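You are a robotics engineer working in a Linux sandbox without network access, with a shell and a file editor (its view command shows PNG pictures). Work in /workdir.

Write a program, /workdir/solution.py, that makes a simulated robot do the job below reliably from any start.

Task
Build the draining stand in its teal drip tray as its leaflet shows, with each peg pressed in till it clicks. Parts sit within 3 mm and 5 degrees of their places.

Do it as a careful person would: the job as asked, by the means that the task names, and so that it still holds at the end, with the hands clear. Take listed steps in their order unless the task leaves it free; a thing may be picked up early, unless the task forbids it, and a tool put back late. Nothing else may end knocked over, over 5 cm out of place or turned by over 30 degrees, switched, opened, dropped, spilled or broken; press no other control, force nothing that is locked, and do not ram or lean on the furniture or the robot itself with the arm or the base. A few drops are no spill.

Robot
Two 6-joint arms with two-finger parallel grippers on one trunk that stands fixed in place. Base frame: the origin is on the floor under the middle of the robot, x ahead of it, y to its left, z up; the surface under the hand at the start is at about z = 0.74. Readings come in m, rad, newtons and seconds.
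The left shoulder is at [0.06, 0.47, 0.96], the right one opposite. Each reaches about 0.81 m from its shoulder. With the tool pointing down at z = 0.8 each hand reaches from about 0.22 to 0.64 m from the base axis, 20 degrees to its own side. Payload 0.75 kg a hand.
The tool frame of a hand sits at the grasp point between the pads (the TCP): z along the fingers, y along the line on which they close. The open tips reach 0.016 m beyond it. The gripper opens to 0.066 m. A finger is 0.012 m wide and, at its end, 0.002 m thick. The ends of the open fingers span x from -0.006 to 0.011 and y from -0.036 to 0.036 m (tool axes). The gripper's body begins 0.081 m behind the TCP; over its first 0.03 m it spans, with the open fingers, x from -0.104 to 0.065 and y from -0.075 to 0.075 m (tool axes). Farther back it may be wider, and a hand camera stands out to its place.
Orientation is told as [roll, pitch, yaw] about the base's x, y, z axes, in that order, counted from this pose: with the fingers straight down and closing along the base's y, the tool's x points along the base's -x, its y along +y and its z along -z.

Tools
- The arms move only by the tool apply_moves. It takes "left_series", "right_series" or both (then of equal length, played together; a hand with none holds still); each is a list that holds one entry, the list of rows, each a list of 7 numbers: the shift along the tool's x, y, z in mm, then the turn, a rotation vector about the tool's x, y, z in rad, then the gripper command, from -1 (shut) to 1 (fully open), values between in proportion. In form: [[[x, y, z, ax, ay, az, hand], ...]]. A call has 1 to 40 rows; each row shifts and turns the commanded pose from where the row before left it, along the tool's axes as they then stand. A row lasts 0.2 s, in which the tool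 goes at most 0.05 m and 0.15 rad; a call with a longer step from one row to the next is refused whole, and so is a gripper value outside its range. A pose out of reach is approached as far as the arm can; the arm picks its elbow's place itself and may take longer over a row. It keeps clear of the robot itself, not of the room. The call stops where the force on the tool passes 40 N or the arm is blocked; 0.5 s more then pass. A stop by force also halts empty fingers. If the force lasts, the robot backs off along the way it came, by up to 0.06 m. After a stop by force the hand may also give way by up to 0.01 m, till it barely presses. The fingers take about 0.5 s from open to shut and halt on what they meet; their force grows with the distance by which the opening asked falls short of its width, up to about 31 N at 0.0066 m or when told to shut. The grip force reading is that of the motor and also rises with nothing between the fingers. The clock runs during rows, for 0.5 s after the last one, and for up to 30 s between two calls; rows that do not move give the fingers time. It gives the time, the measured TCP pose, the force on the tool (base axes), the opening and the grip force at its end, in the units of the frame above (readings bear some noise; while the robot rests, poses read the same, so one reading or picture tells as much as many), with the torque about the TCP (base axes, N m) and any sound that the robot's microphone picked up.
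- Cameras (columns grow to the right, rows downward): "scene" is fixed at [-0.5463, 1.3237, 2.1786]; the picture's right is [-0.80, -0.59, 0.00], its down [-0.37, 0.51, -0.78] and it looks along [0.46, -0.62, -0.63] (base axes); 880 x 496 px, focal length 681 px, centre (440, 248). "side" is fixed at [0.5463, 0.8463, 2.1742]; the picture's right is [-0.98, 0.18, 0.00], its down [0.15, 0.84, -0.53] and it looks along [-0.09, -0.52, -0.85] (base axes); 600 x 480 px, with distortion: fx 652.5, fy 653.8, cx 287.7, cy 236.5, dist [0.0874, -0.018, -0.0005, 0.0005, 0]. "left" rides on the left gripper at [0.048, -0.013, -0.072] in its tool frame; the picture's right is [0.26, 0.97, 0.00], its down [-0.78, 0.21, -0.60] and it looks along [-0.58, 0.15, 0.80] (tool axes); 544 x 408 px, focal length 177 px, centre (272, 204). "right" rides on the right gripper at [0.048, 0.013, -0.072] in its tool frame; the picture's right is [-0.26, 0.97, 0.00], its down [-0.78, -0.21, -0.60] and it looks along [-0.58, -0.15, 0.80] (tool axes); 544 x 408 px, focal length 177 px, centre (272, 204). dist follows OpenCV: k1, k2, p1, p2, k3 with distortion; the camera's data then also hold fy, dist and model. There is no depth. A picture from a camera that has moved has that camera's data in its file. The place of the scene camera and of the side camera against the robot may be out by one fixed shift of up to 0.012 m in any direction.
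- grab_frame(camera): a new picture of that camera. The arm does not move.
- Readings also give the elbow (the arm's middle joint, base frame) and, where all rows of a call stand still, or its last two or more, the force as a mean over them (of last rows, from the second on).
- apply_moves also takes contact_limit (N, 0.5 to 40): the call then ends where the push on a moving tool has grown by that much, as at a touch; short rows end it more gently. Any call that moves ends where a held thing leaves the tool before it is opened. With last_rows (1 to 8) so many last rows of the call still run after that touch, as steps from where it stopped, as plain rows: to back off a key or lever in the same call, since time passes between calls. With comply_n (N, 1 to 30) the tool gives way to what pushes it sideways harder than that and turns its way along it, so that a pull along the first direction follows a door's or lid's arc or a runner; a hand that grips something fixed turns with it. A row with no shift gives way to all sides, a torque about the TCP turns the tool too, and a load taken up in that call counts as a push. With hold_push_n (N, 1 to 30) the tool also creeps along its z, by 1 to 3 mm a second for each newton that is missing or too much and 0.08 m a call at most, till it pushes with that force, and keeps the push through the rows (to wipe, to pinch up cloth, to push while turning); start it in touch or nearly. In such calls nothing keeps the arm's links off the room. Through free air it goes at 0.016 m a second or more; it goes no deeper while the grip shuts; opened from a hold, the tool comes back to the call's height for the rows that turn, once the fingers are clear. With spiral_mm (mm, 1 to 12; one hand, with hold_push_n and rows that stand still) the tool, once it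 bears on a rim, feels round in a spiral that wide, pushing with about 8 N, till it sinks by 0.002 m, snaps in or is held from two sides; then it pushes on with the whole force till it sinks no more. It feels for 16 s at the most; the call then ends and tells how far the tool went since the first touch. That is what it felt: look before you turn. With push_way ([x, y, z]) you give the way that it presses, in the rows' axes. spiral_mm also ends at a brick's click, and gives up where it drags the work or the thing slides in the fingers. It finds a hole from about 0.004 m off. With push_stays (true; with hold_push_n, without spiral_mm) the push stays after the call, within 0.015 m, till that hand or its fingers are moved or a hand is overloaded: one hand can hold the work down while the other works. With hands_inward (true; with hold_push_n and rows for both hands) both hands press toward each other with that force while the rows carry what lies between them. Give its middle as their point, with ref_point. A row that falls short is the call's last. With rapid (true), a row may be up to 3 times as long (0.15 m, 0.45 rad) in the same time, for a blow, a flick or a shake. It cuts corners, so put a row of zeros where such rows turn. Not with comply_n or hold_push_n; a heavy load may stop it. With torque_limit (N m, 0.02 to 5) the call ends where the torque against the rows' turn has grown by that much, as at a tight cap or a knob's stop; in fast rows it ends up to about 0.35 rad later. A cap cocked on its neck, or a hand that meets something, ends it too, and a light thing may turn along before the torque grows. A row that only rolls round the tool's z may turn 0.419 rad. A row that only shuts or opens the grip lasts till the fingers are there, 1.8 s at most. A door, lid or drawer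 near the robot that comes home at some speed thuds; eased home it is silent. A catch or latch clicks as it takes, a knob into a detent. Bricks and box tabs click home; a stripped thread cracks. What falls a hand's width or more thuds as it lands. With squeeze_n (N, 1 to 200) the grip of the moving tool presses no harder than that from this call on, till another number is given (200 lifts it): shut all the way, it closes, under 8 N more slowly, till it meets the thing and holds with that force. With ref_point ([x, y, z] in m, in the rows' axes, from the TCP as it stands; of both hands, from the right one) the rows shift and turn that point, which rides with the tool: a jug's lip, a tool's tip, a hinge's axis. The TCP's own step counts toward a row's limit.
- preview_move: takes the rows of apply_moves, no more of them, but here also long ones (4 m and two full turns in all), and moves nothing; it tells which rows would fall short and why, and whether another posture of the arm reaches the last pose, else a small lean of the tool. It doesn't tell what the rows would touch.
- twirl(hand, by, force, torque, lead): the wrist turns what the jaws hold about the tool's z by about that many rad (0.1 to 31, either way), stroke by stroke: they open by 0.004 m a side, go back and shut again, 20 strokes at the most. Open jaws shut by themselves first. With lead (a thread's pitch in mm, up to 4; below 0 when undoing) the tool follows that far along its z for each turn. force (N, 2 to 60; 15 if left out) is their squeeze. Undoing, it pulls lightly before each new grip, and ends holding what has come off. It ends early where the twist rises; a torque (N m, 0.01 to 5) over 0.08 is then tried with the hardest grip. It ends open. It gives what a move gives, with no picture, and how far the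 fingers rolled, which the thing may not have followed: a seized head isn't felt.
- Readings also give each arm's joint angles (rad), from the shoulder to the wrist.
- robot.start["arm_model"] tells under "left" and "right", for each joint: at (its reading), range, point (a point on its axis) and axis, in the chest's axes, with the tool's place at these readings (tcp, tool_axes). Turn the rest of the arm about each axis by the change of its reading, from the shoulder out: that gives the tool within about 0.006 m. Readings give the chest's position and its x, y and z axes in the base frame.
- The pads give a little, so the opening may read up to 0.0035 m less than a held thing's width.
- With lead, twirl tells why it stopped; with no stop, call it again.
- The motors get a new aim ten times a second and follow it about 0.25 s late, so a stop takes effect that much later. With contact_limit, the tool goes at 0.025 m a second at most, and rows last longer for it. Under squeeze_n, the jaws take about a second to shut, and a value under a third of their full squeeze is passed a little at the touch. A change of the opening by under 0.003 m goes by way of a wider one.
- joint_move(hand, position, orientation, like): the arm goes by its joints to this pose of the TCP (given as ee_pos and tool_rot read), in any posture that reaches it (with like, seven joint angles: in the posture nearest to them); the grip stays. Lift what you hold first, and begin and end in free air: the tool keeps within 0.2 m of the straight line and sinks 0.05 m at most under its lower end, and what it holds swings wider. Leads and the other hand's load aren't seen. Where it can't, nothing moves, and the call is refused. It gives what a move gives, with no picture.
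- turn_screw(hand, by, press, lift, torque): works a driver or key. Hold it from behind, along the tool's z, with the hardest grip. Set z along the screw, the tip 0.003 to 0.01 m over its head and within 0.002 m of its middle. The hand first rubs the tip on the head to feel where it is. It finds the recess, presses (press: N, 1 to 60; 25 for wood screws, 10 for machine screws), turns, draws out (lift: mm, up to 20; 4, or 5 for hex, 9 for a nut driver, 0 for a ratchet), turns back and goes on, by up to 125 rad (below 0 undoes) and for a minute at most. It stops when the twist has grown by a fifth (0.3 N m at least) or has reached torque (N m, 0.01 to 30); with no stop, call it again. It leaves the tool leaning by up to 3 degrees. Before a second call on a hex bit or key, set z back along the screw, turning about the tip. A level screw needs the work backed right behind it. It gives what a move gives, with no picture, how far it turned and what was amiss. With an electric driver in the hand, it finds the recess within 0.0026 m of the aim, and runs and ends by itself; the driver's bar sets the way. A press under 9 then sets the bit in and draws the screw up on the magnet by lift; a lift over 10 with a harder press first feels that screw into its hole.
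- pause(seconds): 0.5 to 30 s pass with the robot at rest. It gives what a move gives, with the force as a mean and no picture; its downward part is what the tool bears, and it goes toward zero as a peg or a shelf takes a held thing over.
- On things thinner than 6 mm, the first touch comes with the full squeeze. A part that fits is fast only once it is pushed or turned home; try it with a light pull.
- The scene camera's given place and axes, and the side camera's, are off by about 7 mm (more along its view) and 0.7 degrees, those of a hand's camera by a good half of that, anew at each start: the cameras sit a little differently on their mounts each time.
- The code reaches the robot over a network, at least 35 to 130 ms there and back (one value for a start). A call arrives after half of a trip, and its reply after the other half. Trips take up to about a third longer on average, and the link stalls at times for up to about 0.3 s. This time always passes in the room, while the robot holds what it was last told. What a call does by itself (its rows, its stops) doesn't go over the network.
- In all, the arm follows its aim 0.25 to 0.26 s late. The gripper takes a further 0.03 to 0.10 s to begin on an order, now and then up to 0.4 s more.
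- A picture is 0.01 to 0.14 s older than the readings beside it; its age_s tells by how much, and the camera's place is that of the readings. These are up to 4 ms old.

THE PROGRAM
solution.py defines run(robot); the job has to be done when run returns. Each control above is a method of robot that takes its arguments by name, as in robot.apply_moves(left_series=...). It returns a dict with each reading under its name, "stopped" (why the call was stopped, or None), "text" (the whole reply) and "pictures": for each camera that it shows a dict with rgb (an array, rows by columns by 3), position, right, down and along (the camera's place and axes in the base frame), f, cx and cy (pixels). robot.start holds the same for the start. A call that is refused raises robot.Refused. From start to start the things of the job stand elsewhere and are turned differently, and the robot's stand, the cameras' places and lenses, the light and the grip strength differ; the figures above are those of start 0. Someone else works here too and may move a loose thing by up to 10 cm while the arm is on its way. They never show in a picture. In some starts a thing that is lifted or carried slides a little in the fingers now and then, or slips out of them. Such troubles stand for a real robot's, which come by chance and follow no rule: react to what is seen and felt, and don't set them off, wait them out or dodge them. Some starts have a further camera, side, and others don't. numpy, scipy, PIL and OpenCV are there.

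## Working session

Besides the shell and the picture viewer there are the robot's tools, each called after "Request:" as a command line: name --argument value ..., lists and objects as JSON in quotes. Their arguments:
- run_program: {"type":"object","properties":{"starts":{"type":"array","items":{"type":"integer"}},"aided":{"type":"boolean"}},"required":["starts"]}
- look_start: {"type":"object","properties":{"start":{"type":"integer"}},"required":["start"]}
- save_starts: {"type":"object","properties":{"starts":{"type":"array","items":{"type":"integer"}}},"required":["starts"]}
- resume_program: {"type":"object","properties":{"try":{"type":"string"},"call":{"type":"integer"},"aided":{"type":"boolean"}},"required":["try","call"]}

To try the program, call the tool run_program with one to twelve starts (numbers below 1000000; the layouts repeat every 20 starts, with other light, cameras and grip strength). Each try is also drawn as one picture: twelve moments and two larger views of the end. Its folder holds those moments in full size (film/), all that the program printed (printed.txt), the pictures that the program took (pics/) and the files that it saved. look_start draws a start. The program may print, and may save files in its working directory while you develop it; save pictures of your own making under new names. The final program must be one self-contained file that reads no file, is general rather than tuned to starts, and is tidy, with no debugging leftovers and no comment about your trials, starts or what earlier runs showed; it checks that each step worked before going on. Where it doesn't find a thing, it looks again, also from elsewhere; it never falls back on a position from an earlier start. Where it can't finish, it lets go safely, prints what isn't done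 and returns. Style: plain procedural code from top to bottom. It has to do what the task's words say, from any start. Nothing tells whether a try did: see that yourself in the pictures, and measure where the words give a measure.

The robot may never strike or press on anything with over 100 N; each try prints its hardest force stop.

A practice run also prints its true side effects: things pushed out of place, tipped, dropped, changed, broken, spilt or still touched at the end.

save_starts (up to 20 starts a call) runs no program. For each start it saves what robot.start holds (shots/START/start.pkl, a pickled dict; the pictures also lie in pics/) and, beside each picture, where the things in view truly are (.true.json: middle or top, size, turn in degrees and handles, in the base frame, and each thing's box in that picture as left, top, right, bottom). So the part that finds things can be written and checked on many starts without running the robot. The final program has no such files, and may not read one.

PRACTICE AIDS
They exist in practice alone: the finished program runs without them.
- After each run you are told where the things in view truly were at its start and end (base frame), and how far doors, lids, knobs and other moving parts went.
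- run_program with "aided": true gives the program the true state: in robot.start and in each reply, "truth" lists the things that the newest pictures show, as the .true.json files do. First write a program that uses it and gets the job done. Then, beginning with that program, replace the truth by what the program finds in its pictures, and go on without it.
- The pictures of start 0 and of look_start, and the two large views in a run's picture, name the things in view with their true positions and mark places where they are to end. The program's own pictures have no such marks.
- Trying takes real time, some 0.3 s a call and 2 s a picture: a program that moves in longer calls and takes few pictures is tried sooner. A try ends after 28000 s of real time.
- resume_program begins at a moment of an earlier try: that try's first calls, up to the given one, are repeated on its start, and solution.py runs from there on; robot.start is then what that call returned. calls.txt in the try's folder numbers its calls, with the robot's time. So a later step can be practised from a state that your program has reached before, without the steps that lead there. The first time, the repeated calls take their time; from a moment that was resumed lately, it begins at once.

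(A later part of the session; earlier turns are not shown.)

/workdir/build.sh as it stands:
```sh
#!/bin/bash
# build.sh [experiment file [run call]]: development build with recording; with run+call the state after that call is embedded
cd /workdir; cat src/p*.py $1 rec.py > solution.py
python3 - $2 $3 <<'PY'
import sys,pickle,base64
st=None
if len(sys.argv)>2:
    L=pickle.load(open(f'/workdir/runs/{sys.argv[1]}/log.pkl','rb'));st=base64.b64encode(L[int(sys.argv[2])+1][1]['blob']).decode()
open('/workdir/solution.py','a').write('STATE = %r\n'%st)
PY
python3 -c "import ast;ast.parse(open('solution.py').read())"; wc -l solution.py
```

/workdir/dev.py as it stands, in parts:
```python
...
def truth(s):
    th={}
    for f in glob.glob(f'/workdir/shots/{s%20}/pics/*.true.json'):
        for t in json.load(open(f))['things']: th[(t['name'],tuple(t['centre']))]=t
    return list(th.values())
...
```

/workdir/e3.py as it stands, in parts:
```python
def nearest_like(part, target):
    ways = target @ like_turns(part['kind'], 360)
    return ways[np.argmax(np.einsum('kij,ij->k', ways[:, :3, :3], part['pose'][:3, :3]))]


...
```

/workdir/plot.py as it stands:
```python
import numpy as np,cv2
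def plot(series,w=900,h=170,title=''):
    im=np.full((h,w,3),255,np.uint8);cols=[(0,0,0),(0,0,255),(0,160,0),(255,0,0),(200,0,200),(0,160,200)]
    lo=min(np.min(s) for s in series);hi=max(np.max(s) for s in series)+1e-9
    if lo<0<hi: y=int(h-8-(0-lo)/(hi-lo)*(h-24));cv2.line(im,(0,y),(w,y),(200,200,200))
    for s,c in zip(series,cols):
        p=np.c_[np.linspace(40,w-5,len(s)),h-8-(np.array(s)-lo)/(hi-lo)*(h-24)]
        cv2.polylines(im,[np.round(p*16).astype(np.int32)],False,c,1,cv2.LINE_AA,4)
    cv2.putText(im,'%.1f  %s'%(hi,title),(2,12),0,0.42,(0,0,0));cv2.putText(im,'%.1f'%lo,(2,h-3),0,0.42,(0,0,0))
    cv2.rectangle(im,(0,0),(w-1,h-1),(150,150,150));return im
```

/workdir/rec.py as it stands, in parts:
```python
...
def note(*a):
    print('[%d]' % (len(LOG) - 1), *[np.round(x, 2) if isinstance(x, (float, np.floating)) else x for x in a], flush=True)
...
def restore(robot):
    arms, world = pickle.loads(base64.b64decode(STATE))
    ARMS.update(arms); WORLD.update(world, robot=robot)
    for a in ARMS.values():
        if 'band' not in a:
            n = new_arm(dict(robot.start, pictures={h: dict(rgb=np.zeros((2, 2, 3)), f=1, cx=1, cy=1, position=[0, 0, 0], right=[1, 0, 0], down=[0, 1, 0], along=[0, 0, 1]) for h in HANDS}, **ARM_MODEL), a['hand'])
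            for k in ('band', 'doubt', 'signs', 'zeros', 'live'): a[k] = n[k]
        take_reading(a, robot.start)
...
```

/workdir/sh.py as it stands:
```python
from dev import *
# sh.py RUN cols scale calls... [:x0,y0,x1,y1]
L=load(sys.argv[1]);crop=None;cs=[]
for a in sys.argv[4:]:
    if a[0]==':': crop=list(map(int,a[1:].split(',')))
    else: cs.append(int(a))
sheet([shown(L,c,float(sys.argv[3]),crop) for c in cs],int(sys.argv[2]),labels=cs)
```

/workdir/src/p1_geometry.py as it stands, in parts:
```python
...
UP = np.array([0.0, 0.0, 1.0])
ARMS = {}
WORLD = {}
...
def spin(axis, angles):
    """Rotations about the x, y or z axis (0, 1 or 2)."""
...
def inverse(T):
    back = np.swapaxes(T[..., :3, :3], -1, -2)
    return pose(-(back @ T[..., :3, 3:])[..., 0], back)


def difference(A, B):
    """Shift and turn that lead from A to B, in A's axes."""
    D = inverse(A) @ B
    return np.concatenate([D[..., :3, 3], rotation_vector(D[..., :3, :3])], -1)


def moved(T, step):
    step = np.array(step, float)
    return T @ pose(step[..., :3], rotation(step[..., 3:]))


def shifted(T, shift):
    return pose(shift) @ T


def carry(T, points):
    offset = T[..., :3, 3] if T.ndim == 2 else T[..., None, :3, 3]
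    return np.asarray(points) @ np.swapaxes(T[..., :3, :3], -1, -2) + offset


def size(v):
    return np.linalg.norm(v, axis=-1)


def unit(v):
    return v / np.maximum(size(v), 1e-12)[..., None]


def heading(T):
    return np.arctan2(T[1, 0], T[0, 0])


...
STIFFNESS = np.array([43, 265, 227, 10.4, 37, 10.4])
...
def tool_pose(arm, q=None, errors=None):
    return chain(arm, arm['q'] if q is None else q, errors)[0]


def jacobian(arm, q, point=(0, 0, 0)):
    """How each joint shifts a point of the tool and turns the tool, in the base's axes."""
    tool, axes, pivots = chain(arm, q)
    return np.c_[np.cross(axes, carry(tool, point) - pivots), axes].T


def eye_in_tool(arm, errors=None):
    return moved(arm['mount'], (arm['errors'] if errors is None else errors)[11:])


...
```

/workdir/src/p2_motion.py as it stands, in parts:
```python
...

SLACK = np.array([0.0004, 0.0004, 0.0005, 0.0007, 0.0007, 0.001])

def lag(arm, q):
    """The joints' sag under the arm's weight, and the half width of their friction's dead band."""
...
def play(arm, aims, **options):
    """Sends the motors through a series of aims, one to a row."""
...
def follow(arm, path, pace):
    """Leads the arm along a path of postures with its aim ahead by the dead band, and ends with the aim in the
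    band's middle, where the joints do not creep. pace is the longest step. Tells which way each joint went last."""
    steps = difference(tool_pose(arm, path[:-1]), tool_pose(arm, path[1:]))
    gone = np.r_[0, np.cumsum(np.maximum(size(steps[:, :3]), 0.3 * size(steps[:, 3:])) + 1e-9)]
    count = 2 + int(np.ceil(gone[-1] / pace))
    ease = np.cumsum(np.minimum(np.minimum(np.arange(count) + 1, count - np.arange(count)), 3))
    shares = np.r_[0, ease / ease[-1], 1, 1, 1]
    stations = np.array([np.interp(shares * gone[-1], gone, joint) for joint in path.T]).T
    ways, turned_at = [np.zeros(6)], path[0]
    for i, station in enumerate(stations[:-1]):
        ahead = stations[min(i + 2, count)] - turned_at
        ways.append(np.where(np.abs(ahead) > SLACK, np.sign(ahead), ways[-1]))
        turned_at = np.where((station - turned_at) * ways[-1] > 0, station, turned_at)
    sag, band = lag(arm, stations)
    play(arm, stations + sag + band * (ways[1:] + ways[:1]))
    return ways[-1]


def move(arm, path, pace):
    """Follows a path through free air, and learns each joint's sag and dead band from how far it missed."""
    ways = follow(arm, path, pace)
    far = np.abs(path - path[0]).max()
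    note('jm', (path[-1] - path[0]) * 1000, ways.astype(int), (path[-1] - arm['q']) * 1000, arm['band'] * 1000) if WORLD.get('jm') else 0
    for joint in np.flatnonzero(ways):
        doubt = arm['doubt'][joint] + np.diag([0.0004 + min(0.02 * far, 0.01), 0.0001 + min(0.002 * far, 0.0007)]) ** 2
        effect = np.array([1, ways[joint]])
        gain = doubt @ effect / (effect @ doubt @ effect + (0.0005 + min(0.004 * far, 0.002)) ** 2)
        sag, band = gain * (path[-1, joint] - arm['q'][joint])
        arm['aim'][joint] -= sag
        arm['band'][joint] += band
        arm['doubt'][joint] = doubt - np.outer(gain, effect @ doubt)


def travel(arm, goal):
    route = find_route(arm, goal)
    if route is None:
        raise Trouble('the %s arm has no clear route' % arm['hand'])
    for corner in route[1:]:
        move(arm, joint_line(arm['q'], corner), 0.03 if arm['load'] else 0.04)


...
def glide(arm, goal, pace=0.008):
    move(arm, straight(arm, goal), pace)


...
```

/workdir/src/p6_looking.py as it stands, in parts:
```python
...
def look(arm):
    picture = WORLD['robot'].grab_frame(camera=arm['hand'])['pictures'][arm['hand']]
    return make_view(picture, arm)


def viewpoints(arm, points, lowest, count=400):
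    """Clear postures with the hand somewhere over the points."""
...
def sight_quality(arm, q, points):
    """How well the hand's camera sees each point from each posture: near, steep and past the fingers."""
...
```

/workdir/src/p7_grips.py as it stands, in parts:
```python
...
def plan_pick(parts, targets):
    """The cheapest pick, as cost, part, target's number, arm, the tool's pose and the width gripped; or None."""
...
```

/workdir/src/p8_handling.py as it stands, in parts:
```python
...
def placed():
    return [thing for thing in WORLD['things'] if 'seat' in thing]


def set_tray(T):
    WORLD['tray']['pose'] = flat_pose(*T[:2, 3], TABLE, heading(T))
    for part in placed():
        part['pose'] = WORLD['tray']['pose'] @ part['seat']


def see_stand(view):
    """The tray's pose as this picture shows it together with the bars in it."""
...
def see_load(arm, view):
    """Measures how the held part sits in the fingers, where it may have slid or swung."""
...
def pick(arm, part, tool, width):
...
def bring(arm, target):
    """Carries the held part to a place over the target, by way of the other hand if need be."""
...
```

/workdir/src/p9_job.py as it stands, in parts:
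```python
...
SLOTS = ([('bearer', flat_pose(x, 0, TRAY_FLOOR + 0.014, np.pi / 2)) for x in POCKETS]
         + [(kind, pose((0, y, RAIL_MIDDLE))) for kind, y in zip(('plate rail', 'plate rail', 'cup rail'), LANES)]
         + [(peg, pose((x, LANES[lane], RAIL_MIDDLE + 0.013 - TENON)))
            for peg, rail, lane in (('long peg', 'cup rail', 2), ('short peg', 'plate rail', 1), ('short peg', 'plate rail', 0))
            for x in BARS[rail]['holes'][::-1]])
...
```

View /workdir/v/a.png

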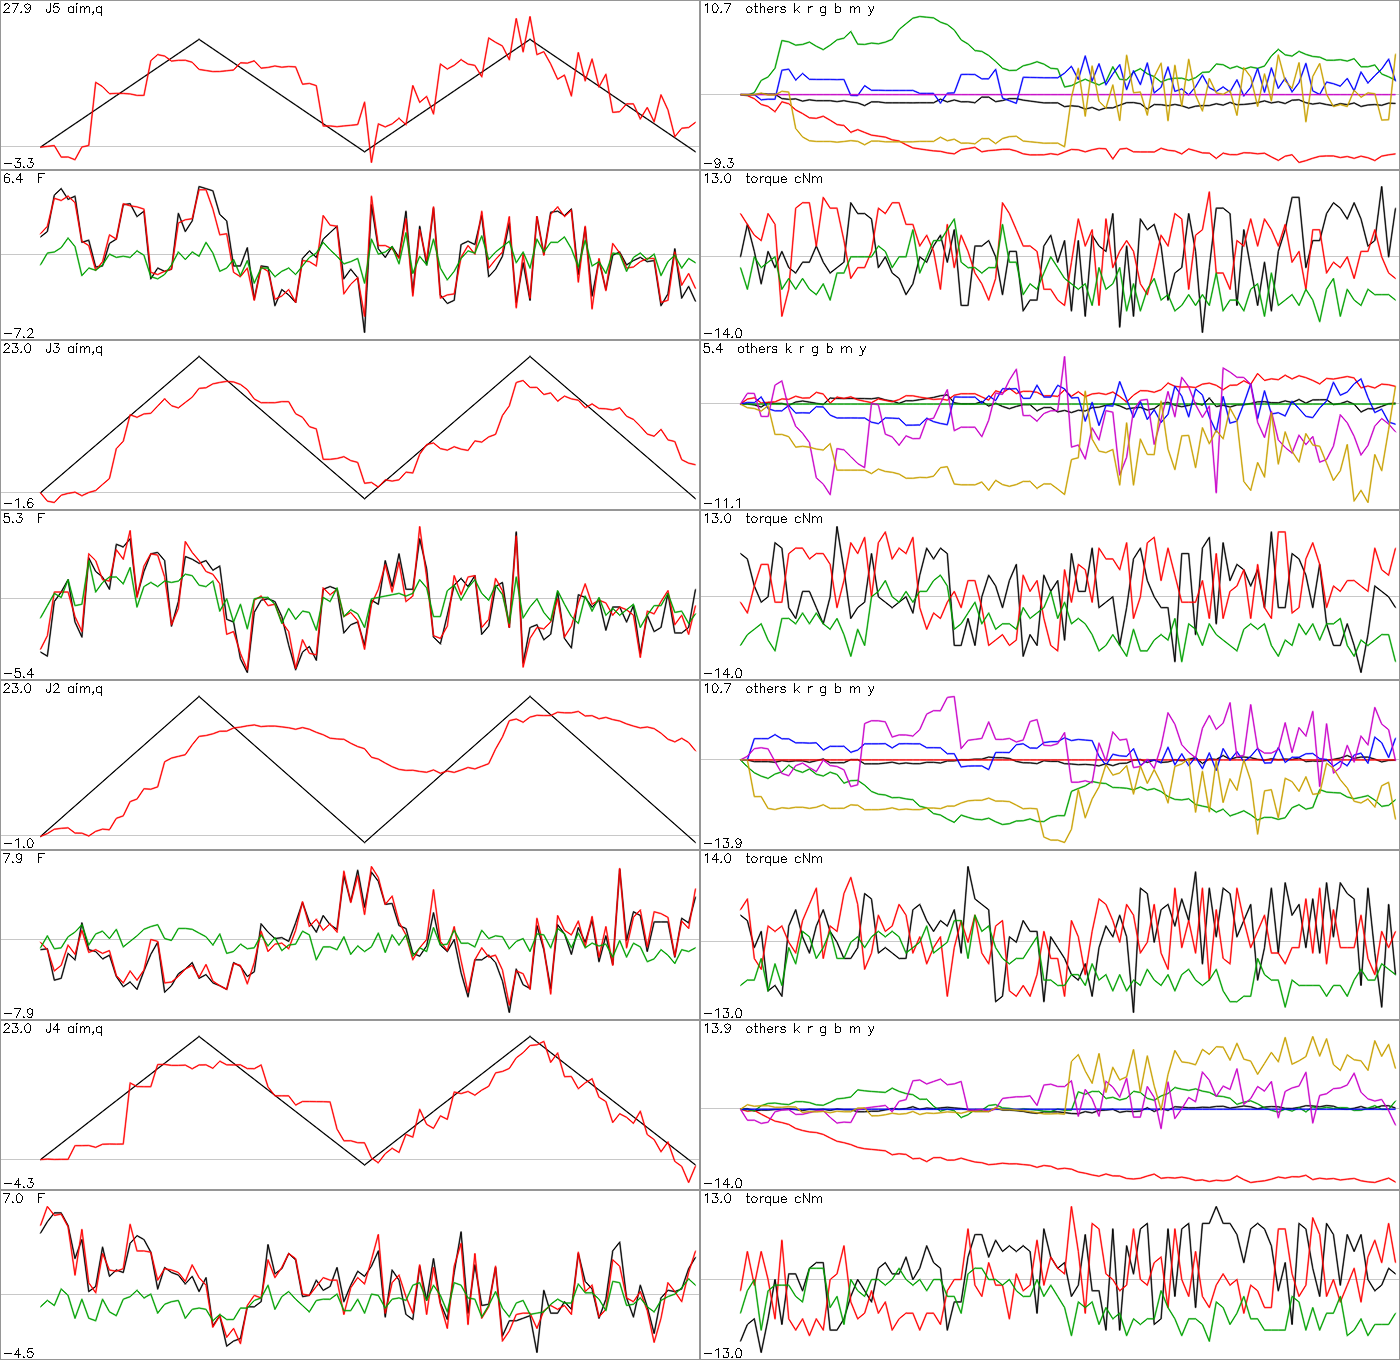

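```bash
cd /workdir
python3 - <<'E'
import re
s=open('src/p2_motion.py').read()
a=s.index('def move(arm, path, pace):');b=s.index('def travel(arm, goal):')
s=s[:a]+'''def move(arm, path, pace):
    """Follows a path through free air, and learns each joint's sag and dead band from how far it missed."""
    ways = follow(arm, path, pace)
    far = np.abs(path - path[0]).max()
    note('jm', (path[-1] - path[0]) * 1000, ways.astype(int), (path[-1] - arm['q']) * 1000, arm['band'] * 1000) if WORLD.get('jm') else 0
    for joint in np.flatnonzero(ways):
        doubt = arm['doubt'][joint] + np.diag([0.0004 + min(0.01 * far, 0.004), min(0.002 * far, 0.0005)]) ** 2
        effect = np.array([1, ways[joint]])
        gain = doubt @ effect / (effect @ doubt @ effect + SCATTER[joint] ** 2)
        sag, band = gain * (path[-1, joint] - arm['q'][joint])
        arm['aim'][joint] -= sag
        arm['band'][joint] += band
        arm['doubt'][joint] = doubt - np.outer(gain, effect @ doubt)


'''+s[b:]
s=s.replace("SLACK = np.array([0.0004, 0.0004, 0.0005, 0.0007, 0.0007, 0.001])","SCATTER = np.array([0.0012, 0.0025, 0.005, 0.003, 0.004, 0.003])")
s=s.replace("np.abs(ahead) > SLACK","np.abs(ahead) > SCATTER / 2")
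s+='''

def wiggle(arm, goal, point, reach, rows=36):
    """Leads a point of the tool slowly to its goal while the wrist moves it to and fro: by reach[0] and reach[1]
    along the goal's x and y, and by reach[2] about the upright. The waist and the elbow, which stick, stay put."""
    J = jacobian(arm, arm['q'], point[:3, 3])
    now = tool_pose(arm) @ point
    way = np.kron(np.eye(2), now[:3, :3]) @ difference(now, goal)
    ahead, swing = np.zeros(6), np.zeros((6, 3))
    ahead[[1, 3, 4, 5]] = np.linalg.solve(J[np.ix_((0, 1, 2, 5), (1, 3, 4, 5))], way[[0, 1, 2, 5]])
    swing[3:] = np.linalg.solve(J[(0, 1, 5), 3:], spin(2, heading(goal)) * reach)
    count = np.arange(1, rows + 1)[:, None]
    fade = np.minimum(np.minimum(count, rows - count) / 3, 1)
    phases = 2 * np.pi * (count / WORLD['periods'] + WORLD['chance'].uniform(size=3))
    path = arm['q'] + ahead * np.minimum(count / (rows - 3), 1)
    sag, band = lag(arm, path)
    swings = np.sin(phases) * fade @ swing.T
    lead = np.clip(np.gradient(swings, axis=0) / 0.003, -1, 1) + np.sign(ahead) * (np.arange(6) == 1) * (count < rows)
    play(arm, path + sag + band * lead + swings)
'''
open('src/p2_motion.py','w').write(s)
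E
cat > e7.py <<'E'


def run(robot):
    restore(robot)
    np.set_printoptions(formatter={'float': lambda x: '%5.1f' % x})
    arm = ARMS['left']; part = arm['load']; seat = SLOTS[2][1]
    for p in placed(): p['seat'] = SLOTS[p['slot']][1]
    rng = np.random.default_rng(0)
    WORLD['periods'] = np.array([7.0, 5.3, 9.1])
    target = nearest_like(part, WORLD['tray']['pose'] @ seat)
    for k in range(8):
        for _ in range(2):
            glide(arm, shifted(target, 0.02 * UP) @ inverse(arm['hold']))
        if k % 4 == 0:
            view = look(arm)
            see_load(arm, view)
            target = nearest_like(part, see_stand(view) @ seat)
        note('START', difference(target, part['pose']) * 1000)
        for n in range(8):
            height = difference(target, part['pose'])[2]
            wiggle(arm, shifted(target, (height - 0.007) * UP), arm['hold'], (0.0025, 0.0025, 0.012))
            d = difference(target, part['pose'])
            note('   ', d * 1000, 'F', arm['force'])
            if d[2] < 0.002: break
            if d[2] > height - 0.003:
                wiggle(arm, shifted(target, (d[2] + 0.002) * UP), arm['hold'], (0, 0, 0), 6)
                note(' up', difference(target, part['pose']) * 1000, 'F', arm['force'])
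        glide(arm, shifted(tool_pose(arm), (0.02 - d[2]) * UP))
E
./build.sh e7.py 013_start0 71
```

```text
1533 solution.py
```

Request:
resume_program --try "013_start0" --call 168

```text
start 0: the program ran to its end; ended at 530 s after 44 calls; force stops 0; side effects: drain rail0 is still touched; picture: runs/019_start0/film.png
truly, at the start (base frame, m): drip tray middle [0.436, -0.051, 0.747], turned -86.0 degrees; cross bearer middle [0.56, 0.228, 0.762], turned -18.0 degrees; cross bearer middle [0.534, 0.152, 0.762], turned 177.0 degrees; plate rail middle [0.46, 0.355, 0.761], turned 0.0 degrees; plate rail middle [0.516, 0.453, 0.753], turned 7.0 degrees; cup rail middle [0.46, 0.305, 0.761], turned 0.0 degrees; short peg middle [0.358, -0.33, 0.793], turned -97.0 degrees; short peg middle [0.352, -0.375, 0.793], turned -97.0 degrees; short peg middle [0.405, -0.335, 0.793], turned -97.0 degrees; short peg middle [0.4, -0.381, 0.793], turned -97.0 degrees; short peg middle [0.453, -0.341, 0.793], turned -97.0 degrees; short peg middle [0.448, -0.386, 0.793], turned -97.0 degrees; short peg middle [0.501, -0.346, 0.793], turned -97.0 degrees; short peg middle [0.495, -0.392, 0.793], turned -97.0 degrees; long peg middle [0.548, -0.352, 0.818], turned -97.0 degrees; long peg middle [0.543, -0.398, 0.818], turned -97.0 degrees
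truly, at the end (base frame, m): drip tray middle [0.436, -0.052, 0.747], turned -86.0 degrees; cross bearer middle [0.428, 0.053, 0.759], turned 4.0 degrees; cross bearer middle [0.443, -0.157, 0.759], turned 4.0 degrees; plate rail middle [0.374, -0.057, 0.788], turned 94.0 degrees; plate rail middle [0.516, 0.453, 0.753], turned 7.0 degrees; cup rail middle [0.46, 0.305, 0.761], turned 0.0 degrees; short peg middle [0.358, -0.33, 0.793], turned -97.0 degrees; short peg middle [0.352, -0.375, 0.793], turned -97.0 degrees; short peg middle [0.405, -0.335, 0.793], turned -97.0 degrees; short peg middle [0.4, -0.381, 0.793], turned -97.0 degrees; short peg middle [0.453, -0.341, 0.793], turned -97.0 degrees; short peg middle [0.448, -0.386, 0.793], turned -97.0 degrees; short peg middle [0.501, -0.346, 0.793], turned -97.0 degrees; short peg middle [0.495, -0.392, 0.793], turned -97.0 degrees; long peg middle [0.548, -0.352, 0.818], turned -97.0 degrees; long peg middle [0.543, -0.398, 0.818], turned -97.0 degrees
[3] load [0.53, 0.49, 0.7, 0.43, 0.45, 0.38, 0.4] 103 [  0.5  -0.7  -6.4  -1.1   2.0   5.9]
[3] stand 0.67 67 [  3.0  -0.0  -0.3   1.0   0.7   0.3]
[3] START [  4.9   0.2  14.2   5.7  -3.6   7.6]
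[4]     [ -0.8  -0.8   6.3   4.7  21.4   6.0] F [  2.1  -3.4  -1.8]
[5]     [ -2.0  -0.8   1.1   4.9  20.4   8.7] F [  3.0  -3.9   1.9]
[8] START [  0.2   0.1  20.8   3.1  -0.9   1.0]
[9]     [ -0.7   0.5  11.9   5.7  -5.5   0.6] F [  0.6  -1.4  -2.5]
[10]     [ -0.8   0.6   2.1   7.5 -13.1   2.4] F [ -0.5  -0.1  -2.4]
[11]     [ -2.2  -0.9   0.3   0.7 -13.4   1.6] F [  3.4  -4.7   4.6]
[14] START [ -0.2  -1.7  19.6  -3.1   2.6   0.0]
[15]     [  0.4  -0.2  10.6   6.3  -5.1   0.6] F [  4.6  -6.1  -2.3]
[16]     [ -0.7   0.6   1.9  10.7  -5.7  -0.5] F [  4.3  -5.0  -2.6]
[19] START [  0.5   0.1  19.6   1.4  -2.5  -0.2]
[20]     [  0.1   0.5   8.5   3.6  -3.4  -0.2] F [  2.6  -2.6  -3.5]
[21]     [ -0.5   0.0   0.7   0.9  -2.9  -1.5] F [ -2.5   2.6  -2.0]
[25] load [0.68, 0.58, 0.68, 0.75, 0.65, 0.73, 0.69] 100 [  0.3  -0.3   1.2  -0.0  31.8   8.3]
[25] stand 0.9 62 [ -0.2   0.1  -0.1   1.9   1.2   0.2]
[25] START [ -0.7  -1.0  21.0  -1.4  36.6  10.1]
[26]     [  0.3  -0.5  11.0   4.5  33.0   1.0] F [  1.1  -5.0  -1.8]
[27]     [ -1.2  -0.0   1.8   7.1  35.2   1.9] F [  4.0  -5.2  -2.6]
[30] START [ -0.6   0.5  19.3   0.8  -0.4   4.2]
[31]     [ -0.8   0.3  11.6  -0.2  -5.0   1.1] F [  1.8  -2.8  -1.2]
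[32]     [ -0.3   0.2   3.0   1.3 -10.8   0.4] F [  3.5  -4.9  -2.0]
[33]     [ -1.9  -1.2   0.8  -2.5  -6.6  -2.2] F [  2.5  -4.3   4.1]
[36] START [  0.0  -1.3  19.1  -2.7   3.6  -0.0]
[37]     [ -0.7   0.4   8.0   1.9   4.7  -4.7] F [  8.1 -10.7  -2.9]
[38]     [ -0.9   0.5   1.0   2.5   1.9   0.2] F [ -1.8   2.8  -2.7]
[41] START [ -0.5  -0.6  18.1  -2.2   0.5  -0.6]
[42]     [ -0.9   0.1   9.6  -0.4  -1.9   0.3] F [  2.5  -3.4  -1.7]
[43]     [ -1.2   0.1   1.0  -0.5  -5.5   2.3] F [  1.8  -3.0  -1.1]
cpu 1 calls 46 pictures 2
```

```bash
cd /workdir; cat > e7.py <<'E'


def run(robot):
    restore(robot)
    np.set_printoptions(formatter={'float': lambda x: '%5.1f' % x})
    arm = ARMS['left']; part = arm['load']; seat = SLOTS[2][1]
    for p in placed(): p['seat'] = SLOTS[p['slot']][1]
    rng = np.random.default_rng(0)
    WORLD['periods'] = np.array([7.0, 5.3, 9.1])
    target = nearest_like(part, WORLD['tray']['pose'] @ seat)
    for k, off in enumerate([(0, 0, 0), (0, 0, 0), (2, 0, 0), (-2, 0, 0), (0, 2, 0), (0, -2, 0), (0, 0, 15), (0, 0, -15), (2, 2, 0), (-2, -2, 0), (2, -2, 10), (-2, 2, -10), (3.5, 0, 0), (-3.5, 0, 0), (0, 3.5, 0), (0, -3.5, 0)]):
        off = np.array([off[0], off[1], 0, 0, 0, off[2]]) / 1000
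        for _ in range(2):
            glide(arm, shifted(moved(target, off), 0.02 * UP) @ inverse(arm['hold']))
        view = look(arm)
        if k < 2:
            see_load(arm, view)
        target = nearest_like(part, see_stand(view) @ seat)
        out = []
        for n in range(6):
            height = difference(target, part['pose'])[2]
            wiggle(arm, shifted(moved(target, off), (height - 0.007) * UP), arm['hold'], (0.0025, 0.0025, 0.012))
            d = difference(target, part['pose'])
            out.append(round(d[2] * 1000, 1))
            if d[2] < 0.0025: break
            if d[2] > height - 0.003:
                wiggle(arm, shifted(moved(target, off), (d[2] + 0.002) * UP), arm['hold'], (0, 0, 0), 6)
        note('OFF', off[[0, 1, 5]] * 1000, np.array(out), d * 1000)
        glide(arm, shifted(tool_pose(arm), (0.02 - d[2]) * UP))
E
./build.sh e7.py 013_start0 71
```

```text
1534 solution.py
```

Request:
resume_program --try "013_start0" --call 168

```text
start 0: the program ran to its end; ended at 798 s after 114 calls; force stops 0; side effects: drain rail0 is still touched; picture: runs/020_start0/film.png
truly, at the start (base frame, m): drip tray middle [0.436, -0.051, 0.747], turned -86.0 degrees; cross bearer middle [0.56, 0.228, 0.762], turned -18.0 degrees; cross bearer middle [0.534, 0.152, 0.762], turned 177.0 degrees; plate rail middle [0.46, 0.355, 0.761], turned 0.0 degrees; plate rail middle [0.516, 0.453, 0.753], turned 7.0 degrees; cup rail middle [0.46, 0.305, 0.761], turned 0.0 degrees; short peg middle [0.358, -0.33, 0.793], turned -97.0 degrees; short peg middle [0.352, -0.375, 0.793], turned -97.0 degrees; short peg middle [0.405, -0.335, 0.793], turned -97.0 degrees; short peg middle [0.4, -0.381, 0.793], turned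 -97.0 degrees; short peg middle [0.453, -0.341, 0.793], turned -97.0 degrees; short peg middle [0.448, -0.386, 0.793], turned -97.0 degrees; short peg middle [0.501, -0.346, 0.793], turned -97.0 degrees; short peg middle [0.495, -0.392, 0.793], turned -97.0 degrees; long peg middle [0.548, -0.352, 0.818], turned -97.0 degrees; long peg middle [0.543, -0.398, 0.818], turned -97.0 degrees
truly, at the end (base frame, m): drip tray middle [0.437, -0.052, 0.747], turned -86.0 degrees; cross bearer middle [0.43, 0.052, 0.759], turned 4.0 degrees; cross bearer middle [0.446, -0.158, 0.759], turned 4.0 degrees; plate rail middle [0.379, -0.058, 0.79], turned 96.0 degrees; plate rail middle [0.516, 0.453, 0.753], turned 7.0 degrees; cup rail middle [0.46, 0.305, 0.761], turned 0.0 degrees; short peg middle [0.358, -0.33, 0.793], turned -97.0 degrees; short peg middle [0.352, -0.375, 0.793], turned -97.0 degrees; short peg middle [0.405, -0.335, 0.793], turned -97.0 degrees; short peg middle [0.4, -0.381, 0.793], turned -97.0 degrees; short peg middle [0.453, -0.341, 0.793], turned -97.0 degrees; short peg middle [0.448, -0.386, 0.793], turned -97.0 degrees; short peg middle [0.501, -0.346, 0.793], turned -97.0 degrees; short peg middle [0.495, -0.392, 0.793], turned -97.0 degrees; long peg middle [0.548, -0.352, 0.818], turned -97.0 degrees; long peg middle [0.543, -0.398, 0.818], turned -97.0 degrees
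[3] load [0.53, 0.49, 0.7, 0.43, 0.45, 0.38, 0.4] 103 [  0.5  -0.7  -6.4  -1.1   2.0   5.9]
[3] stand 0.67 67 [  3.0  -0.0  -0.3   1.0   0.7   0.3]
[5] OFF [  0.0   0.0   0.0] [  6.7   1.1] [ -2.1  -0.8   1.1   2.8  21.5   8.4]
[9] load [0.88, 0.63, 0.83, 0.79, 0.68, 0.81, 0.87] 109 [  0.3   0.0  -0.2  -3.7 -15.1  -3.8]
[9] stand 0.9 70 [ -0.9  -0.2  -0.4   4.4   1.2   1.4]
[12] OFF [  0.0   0.0   0.0] [ 12.4   4.1   0.6] [ -2.4  -1.2   0.6   5.6 -26.3   2.0]
[16] stand 0.8 69 [  1.7   0.3  -0.2  -1.1   1.2  -1.8]
[19] OFF [  2.0   0.0   0.0] [ 10.5   5.4   0.6] [ -0.9  -1.4   0.6  -4.6   8.2   5.1]
[23] stand 0.9 61 [ -0.8   0.2  -0.2   0.4   0.5  -0.1]
[25] OFF [ -2.0   0.0   0.0] [ 11.5   2.3] [ -2.3  -1.2   2.3   5.7 -14.1   0.9]
[29] stand 0.86 65 [  1.0   0.1  -0.3  -1.8   0.4  -0.5]
[31] OFF [  0.0   2.0   0.0] [ 10.8   1.4] [ -0.4   0.1   1.4  -4.6  -7.9   3.5]
[35] stand 0.88 60 [ -0.4  -0.2  -0.3   1.2   1.3   2.3]
[37] OFF [  0.0  -2.0   0.0] [ 11.6   2.2] [ -1.3  -0.7   2.2   0.0  -8.5  -4.2]
[41] stand 0.92 63 [ -0.2   0.6   0.1  -3.7   1.0  -2.2]
[43] OFF [  0.0   0.0  15.0] [ 11.5   2.0] [  0.6  -0.1   2.0 -11.5  -6.7  14.9]
[47] stand 0.85 61 [ -0.9  -0.5  -0.3   0.5   1.3   1.4]
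[50] OFF [  0.0   0.0 -15.0] [ 10.2   2.9   0.4] [ -2.4  -0.6   0.4  -1.3  -1.4  -8.2]
[54] stand 0.89 66 [  1.2   0.4   0.0  -3.8   1.3  -1.5]
[57] OFF [  2.0   2.0   0.0] [  8.7   4.7   0.4] [  0.1   0.2   0.4  -6.0  12.8   3.3]
[61] stand 0.9 60 [ -0.9  -0.5  -0.3  -1.4   0.5  -0.8]
[63] OFF [ -2.0  -2.0   0.0] [  9.0   0.8] [ -2.3  -1.6   0.8   7.0  -7.4  -0.7]
[67] stand 0.89 62 [  1.0   0.1  -0.5  -2.3   0.9  -0.5]
[70] OFF [  2.0  -2.0  10.0] [  9.1   2.6   0.5] [ -0.7  -1.0   0.5 -10.5   4.3   7.5]
[74] stand 0.85 59 [ -1.2   0.0  -0.1   1.4   1.2   2.2]
[76] OFF [ -2.0   2.0 -10.0] [  7.0  -0.1] [ -1.7  -0.0  -0.1   9.5  -5.5  -7.4]
[80] stand 0.95 61 [  0.9   0.0  -0.1  -1.3   0.3  -1.7]
[83] OFF [  3.5   0.0   0.0] [ 12.3   5.2  -0.1] [  1.1   0.3  -0.1  -2.6  -4.8   0.8]
[87] stand 0.83 63 [ -1.4  -0.3  -0.3   1.4   1.3   2.3]
[89] OFF [ -3.5   0.0   0.0] [  6.7  -0.3] [ -2.9  -1.9  -0.3   9.6  -3.7  -0.8]
[93] stand 0.77 61 [ -2.9   0.5  -0.2  -2.7   0.5  -3.4]
[104] OFF [  0.0   3.5   0.0] [ 10.4   8.4   8.2   7.7   7.1   6.8] [ -6.8   2.6   6.8 -75.0 -70.0   2.4]
[108] stand 0.8 64 [  2.1  -0.1  -0.3   0.0   1.1   2.6]
[113] OFF [  0.0  -3.5   0.0] [  9.2   2.9   2.5   2.2] [ -5.0  -4.0   2.2 -16.5 -19.4   3.7]
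cpu 4 calls 116 pictures 16
```

```bash
cd /workdir; cat > e8.py <<'E'


def run(robot):
    restore(robot)
    np.set_printoptions(formatter={'float': lambda x: '%5.1f' % x})
    for p in placed(): p['seat'] = SLOTS[p['slot']][1]
    set_tray(WORLD['tray']['pose'])
    WORLD['periods'] = np.array([7.0, 5.3, 9.1])
    number = 11
    targets = {number: WORLD['tray']['pose'] @ SLOTS[number][1]}
    cost, part, number, arm, tool, width = plan_pick([t for t in WORLD['things'] if t['kind'] == 'short peg' and 'seat' not in t], targets)
    note('PLAN', number, arm['hand'], cost, (inverse(part['pose']) @ tool)[:3, 2:] .T * 1000)
    pick(arm, part, tool, width)
    arm = bring(arm, targets[number])
    seat = SLOTS[number][1]
    for rise in (0.03, 0.019, 0.019):
        view = look(arm)
        see_load(arm, view)
        target = nearest_like(part, see_stand(view) @ seat)
        note('OFF', difference(target, part['pose']) * 1000, 'F', arm['force'])
        glide(arm, shifted(target, rise * UP) @ inverse(arm['hold']))
    view = look(arm)
    see_load(arm, view)
    target = nearest_like(part, see_stand(view) @ seat)
    note('OFF', difference(target, part['pose']) * 1000, 'F', arm['force'])
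    for n in range(4):
        height = difference(target, part['pose'])[2]
        wiggle(arm, shifted(target, (height - 0.007) * UP), arm['hold'], (0.002, 0.002, 0))
        d = difference(target, part['pose'])
        note('   ', d * 1000, 'F', arm['force'])
        look(arm)
E
./build.sh e8.py 013_start0 81
```

```text
1536 solution.py
```

Request:
resume_program --try "013_start0" --call 178

```text
start 0: the program ran to its end; ended at 428 s after 28 calls; force stops 0; side effects: drain peg2 is still touched; picture: runs/021_start0/film.png
truly, at the start (base frame, m): drip tray middle [0.436, -0.051, 0.747], turned -86.0 degrees; cross bearer middle [0.56, 0.228, 0.762], turned -18.0 degrees; cross bearer middle [0.534, 0.152, 0.762], turned 177.0 degrees; plate rail middle [0.46, 0.355, 0.761], turned 0.0 degrees; plate rail middle [0.516, 0.453, 0.753], turned 7.0 degrees; cup rail middle [0.46, 0.305, 0.761], turned 0.0 degrees; short peg middle [0.358, -0.33, 0.793], turned -97.0 degrees; short peg middle [0.352, -0.375, 0.793], turned -97.0 degrees; short peg middle [0.405, -0.335, 0.793], turned -97.0 degrees; short peg middle [0.4, -0.381, 0.793], turned -97.0 degrees; short peg middle [0.453, -0.341, 0.793], turned -97.0 degrees; short peg middle [0.448, -0.386, 0.793], turned -97.0 degrees; short peg middle [0.501, -0.346, 0.793], turned -97.0 degrees; short peg middle [0.495, -0.392, 0.793], turned -97.0 degrees; long peg middle [0.548, -0.352, 0.818], turned -97.0 degrees; long peg middle [0.543, -0.398, 0.818], turned -97.0 degrees
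truly, at the end (base frame, m): drip tray middle [0.436, -0.051, 0.747], turned -86.0 degrees; cross bearer middle [0.428, 0.054, 0.759], turned 4.0 degrees; cross bearer middle [0.445, -0.155, 0.759], turned 4.0 degrees; plate rail middle [0.374, -0.055, 0.77], turned 95.0 degrees; plate rail middle [0.516, 0.453, 0.753], turned 7.0 degrees; cup rail middle [0.46, 0.305, 0.761], turned 0.0 degrees; short peg middle [0.358, -0.33, 0.793], turned -97.0 degrees; short peg middle [0.352, -0.375, 0.793], turned -97.0 degrees; short peg middle [0.38, -0.12, 0.814], turned -155.0 degrees; short peg middle [0.4, -0.381, 0.793], turned -97.0 degrees; short peg middle [0.453, -0.341, 0.793], turned -97.0 degrees; short peg middle [0.448, -0.386, 0.793], turned -97.0 degrees; short peg middle [0.501, -0.346, 0.793], turned -97.0 degrees; short peg middle [0.495, -0.392, 0.793], turned -97.0 degrees; long peg middle [0.548, -0.352, 0.818], turned -97.0 degrees; long peg middle [0.543, -0.398, 0.818], turned -97.0 degrees
[0] PLAN 11 right 0.12 [[  0.0   0.0 -1000.0]
 [  0.0   2.5  71.0]]
[4] part 0.89 38 [  0.6  -0.1  -2.1   1.5  -2.2   0.0]
[5] miss [ -1.5  -1.5   1.7   2.3  -0.3  -2.4]
[6] part 0.91 34 [  0.0   1.3  -0.8   1.0   3.1   0.0]
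[7] miss [ -0.5   1.3   0.8  -3.3  -1.8  -1.2]
[8] part 0.9 24 [  0.2  -0.2   1.2  -2.2  -2.7  -0.0]
[9] closed 11.6 of 13.0
[11] load [0.87, 0.7, 0.72, 0.83, 0.39, 0.67, 0.68] 23 [  0.7  -2.1   1.3 -29.3  -0.2  -0.0]
[14] load [0.74, 0.45, 0.72, 0.68, 0.63, 0.65, 0.74] 19 [ -0.2   0.3  -1.1  10.6   0.4  -0.0]
[14] stand 0.79 427 [  0.9  -0.2   0.2  -0.8  -0.3   3.6]
[14] OFF [ -1.2   0.4  48.1  12.5   2.7  -2.3] F [ -1.7  -1.6  -1.2]
[16] load [0.82, 0.72, 0.71, 0.86, 0.55, 0.52, 0.68] 22 [  0.1  -1.1  -1.1 -28.2  -0.0  -0.0]
[16] stand 0.82 407 [ -0.3   0.2   0.3  -1.5  -0.6   0.2]
[16] OFF [ -0.3  -2.9  30.3 -30.5   0.8  -0.7] F [ -4.8  -5.9  -0.3]
[18] load [0.95, 0.34, 0.89, 0.67, 0.57, 0.81, 0.68] 19 [  0.3   0.3  -0.9  -7.7  -1.9   0.1]
[18] stand 0.83 406 [ -0.1   0.0   0.5  -1.5  -0.2  -0.1]
[18] OFF [ -0.2   2.5  16.6  -6.8  -1.9  -5.1] F [  4.0   3.7  -1.7]
[20] load [0.9, 0.43, 0.8, 0.64, 0.62, 0.8, 0.7] 20 [ -0.0   0.1  -0.2  -4.7  -0.4   0.0]
[20] stand 0.85 405 [  0.1  -0.3   0.1  -1.3  -0.7   0.8]
[20] OFF [ -1.4   1.2  19.0  -3.4   3.2  -2.7] F [  2.0   2.0  -1.8]
[21]     [  0.2  -0.9  11.3 -16.2  -2.3  -0.6] F [  2.9   2.9  -1.5]
[23]     [  0.5  -0.7   4.0 -18.9  -5.2  -3.5] F [  0.3   0.3  -1.3]
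[25]     [  0.5  -1.0  -3.2 -23.4  -3.9  -3.4] F [ -0.9  -1.7  -1.8]
[27]     [ -0.3   4.4  -3.6  -5.6  -1.0  -1.2] F [  2.5   2.7   4.6]
cpu 16 calls 30 pictures 12
```

```bash
cd /workdir; python3 sh.py 021_start0 3 3 8 11 14 20 22 28 :170,130,380,330
```

```text
(no output)
```

View /workdir/v/a.png

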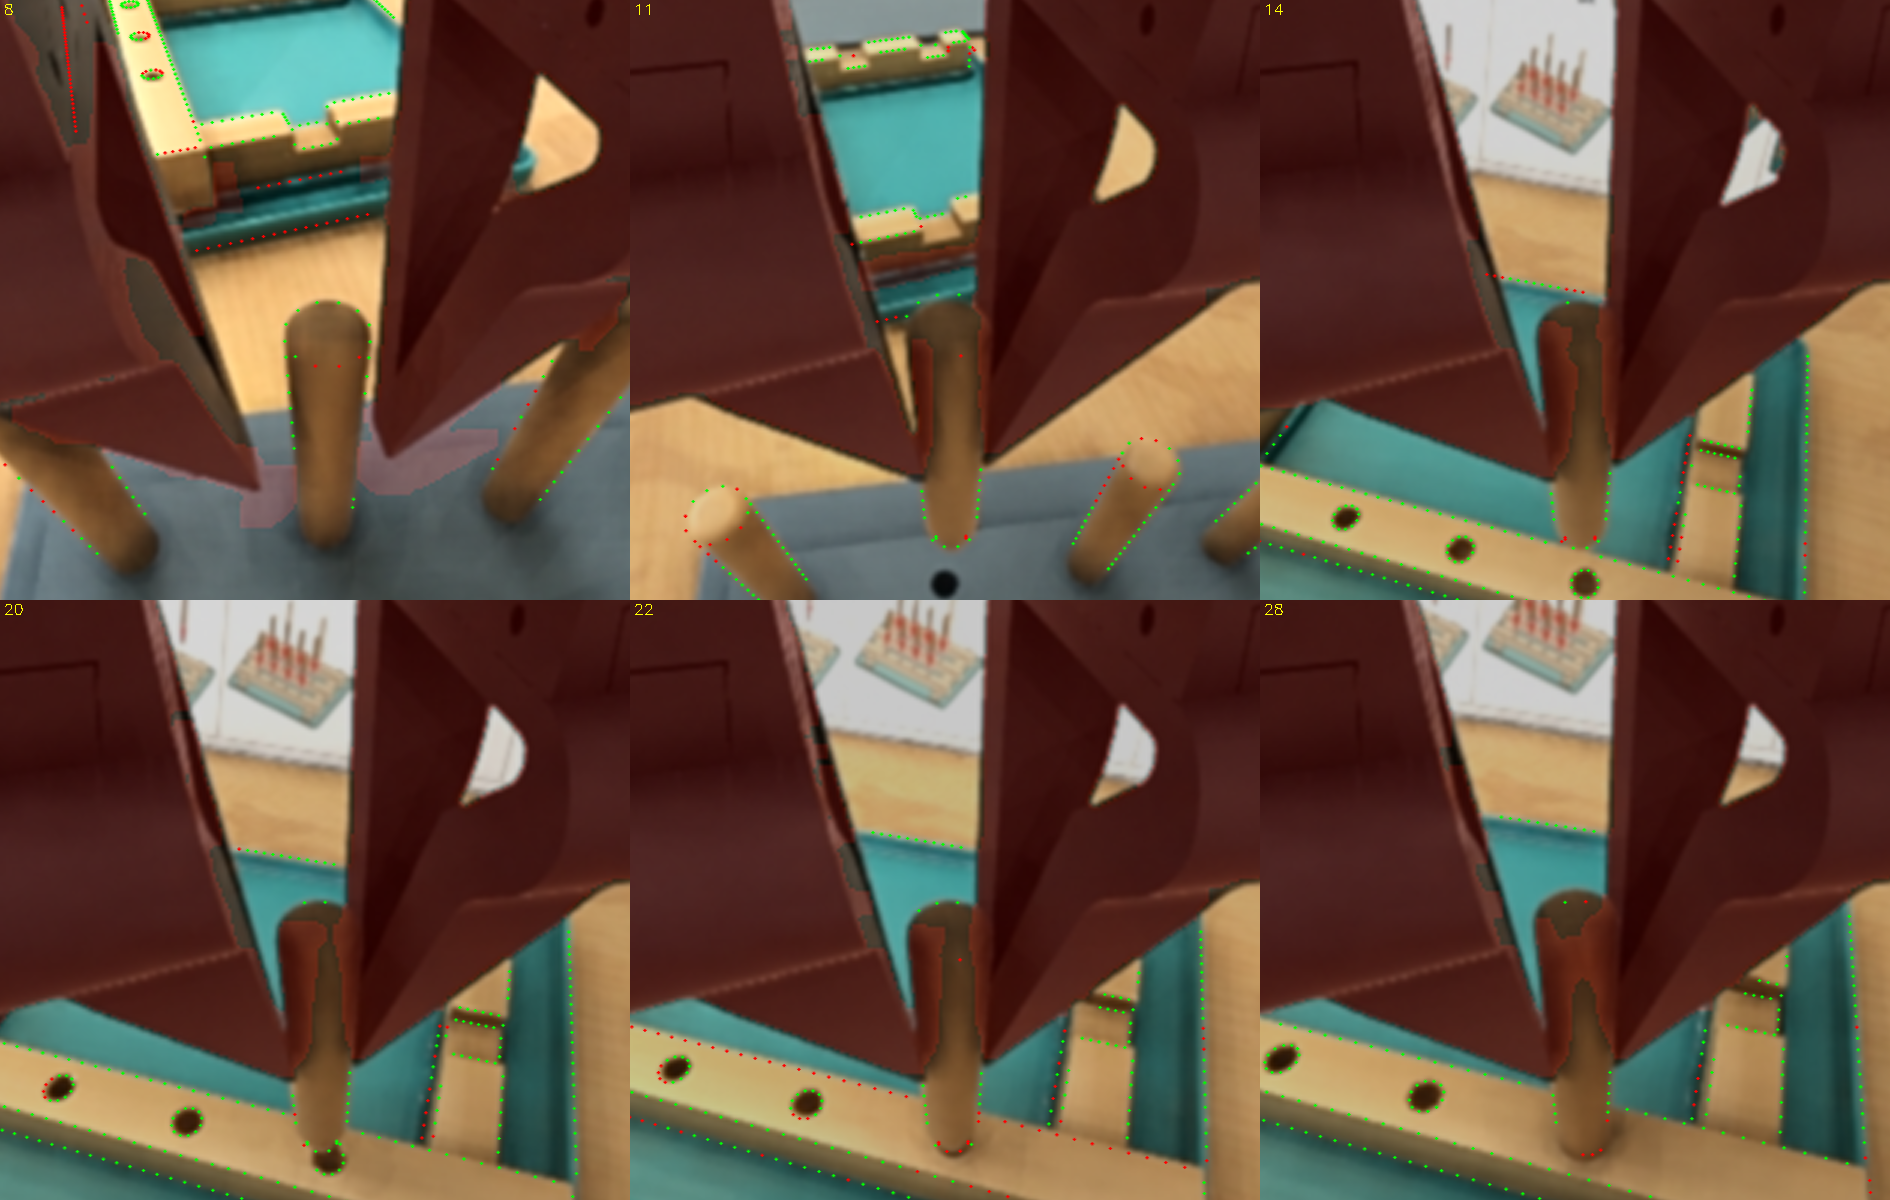

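```bash
cd /workdir; python3 -c "
from dev import *
for t in truth(0):
    if 'peg' in t['name'] or 'rail' in t['name']: print(t)
" | sort -u | cut -c1-220 | head -8; tail -3 runs/021_start0/calls.txt
cat > e9.py <<'E'


def run(robot):
    restore(robot)
    np.set_printoptions(formatter={'float': lambda x: '%5.1f' % x})
    arm = ARMS['right']; part = arm['load']; other = ARMS['left']
    seat = SLOTS[11][1]
    target = nearest_like(part, WORLD['tray']['pose'] @ seat)
    glide(arm, shifted(target, 0.019 * UP) @ inverse(arm['hold']))
    pts = carry(target, [(0, 0, 0.02), (0, 0, 0.03), (0, 0, 0.05)])
    q = viewpoints(other, pts, 0.80, 6000)
    eyes = tool_pose(other, q) @ eye_in_tool(other)
    rays = eyes[:, :3, 3] - pts[0]
    ok = (sight_quality(other, q, pts) > 0).all(1)
    score = np.where(ok, -size(rays) - 0.3 * unit(rays)[:, 2], -9)
    travel(other, q[score.argmax()])
    note('eye', rays[score.argmax()] * 1000)
    look(other)
    for n in range(3):
        height = difference(target, part['pose'])[2]
        wiggle(arm, shifted(target, (height - 0.007) * UP), arm['hold'], (0.002, 0.002, 0))
        note('   ', difference(target, part['pose']) * 1000, 'F', arm['force'])
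        look(other)
    base = arm['q'].copy()
    J = jacobian(arm, base, arm['hold'][:3, 3])
    for F in (3, 6, 9, 12, 15, 18, 21, 24, 27, 30):
        sag, band = lag(arm, base)
        aim = base + sag + J.T @ (0, 0, -F, 0, 0, 0) / STIFFNESS + band * (0, 1, 0, 0, 0, 0)
        r = play(arm, np.tile(aim, (5, 1)))
        note(F, difference(target, part['pose']) * 1000, 'F', arm['force'], (arm['q'] - base) * 1000)
        if F % 9 == 0: look(other)
    look(other)
E
./build.sh e9.py 021_start0 28
```

```text
{'name': 'cup rail', 'centre': [0.46, 0.305, 0.761], 'size': [0.266, 0.02, 0.026], 'yaw': 0.0, 'tilt': 0, 'foot_top_z': [0.748, 0.774], 'box': [347, 139, 447, 246]}
{'name': 'long peg', 'centre': [0.543, -0.398, 0.818], 'size': [0.013, 0.013, 0.137], 'yaw': -97.0, 'tilt': 0, 'foot_top_z': [0.75, 0.887]}
{'name': 'long peg', 'centre': [0.548, -0.352, 0.818], 'size': [0.013, 0.013, 0.137], 'yaw': -97.0, 'tilt': 0, 'foot_top_z': [0.75, 0.887]}
{'name': 'plate rail', 'centre': [0.46, 0.355, 0.761], 'size': [0.266, 0.02, 0.026], 'yaw': 0.0, 'tilt': 0, 'foot_top_z': [0.748, 0.774], 'box': [375, 147, 472, 249]}
{'name': 'plate rail', 'centre': [0.516, 0.453, 0.753], 'size': [0.266, 0.02, 0.026], 'yaw': 7.0, 'tilt': 0, 'foot_top_z': [0.74, 0.766], 'box': [391, 184, 477, 272]}
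{'name': 'short peg', 'centre': [0.352, -0.375, 0.793], 'size': [0.013, 0.013, 0.087], 'yaw': -97.0, 'tilt': 0, 'foot_top_z': [0.75, 0.837]}
{'name': 'short peg', 'centre': [0.358, -0.33, 0.793], 'size': [0.013, 0.013, 0.087], 'yaw': -97.0, 'tilt': 0, 'foot_top_z': [0.75, 0.837]}
{'name': 'short peg', 'centre': [0.4, -0.381, 0.793], 'size': [0.013, 0.013, 0.087], 'yaw': -97.0, 'tilt': 0, 'foot_top_z': [0.75, 0.837]}
204 419.8 s grab_frame
205 427.6 s apply_moves
206 427.7 s grab_frame
1537 solution.py
```

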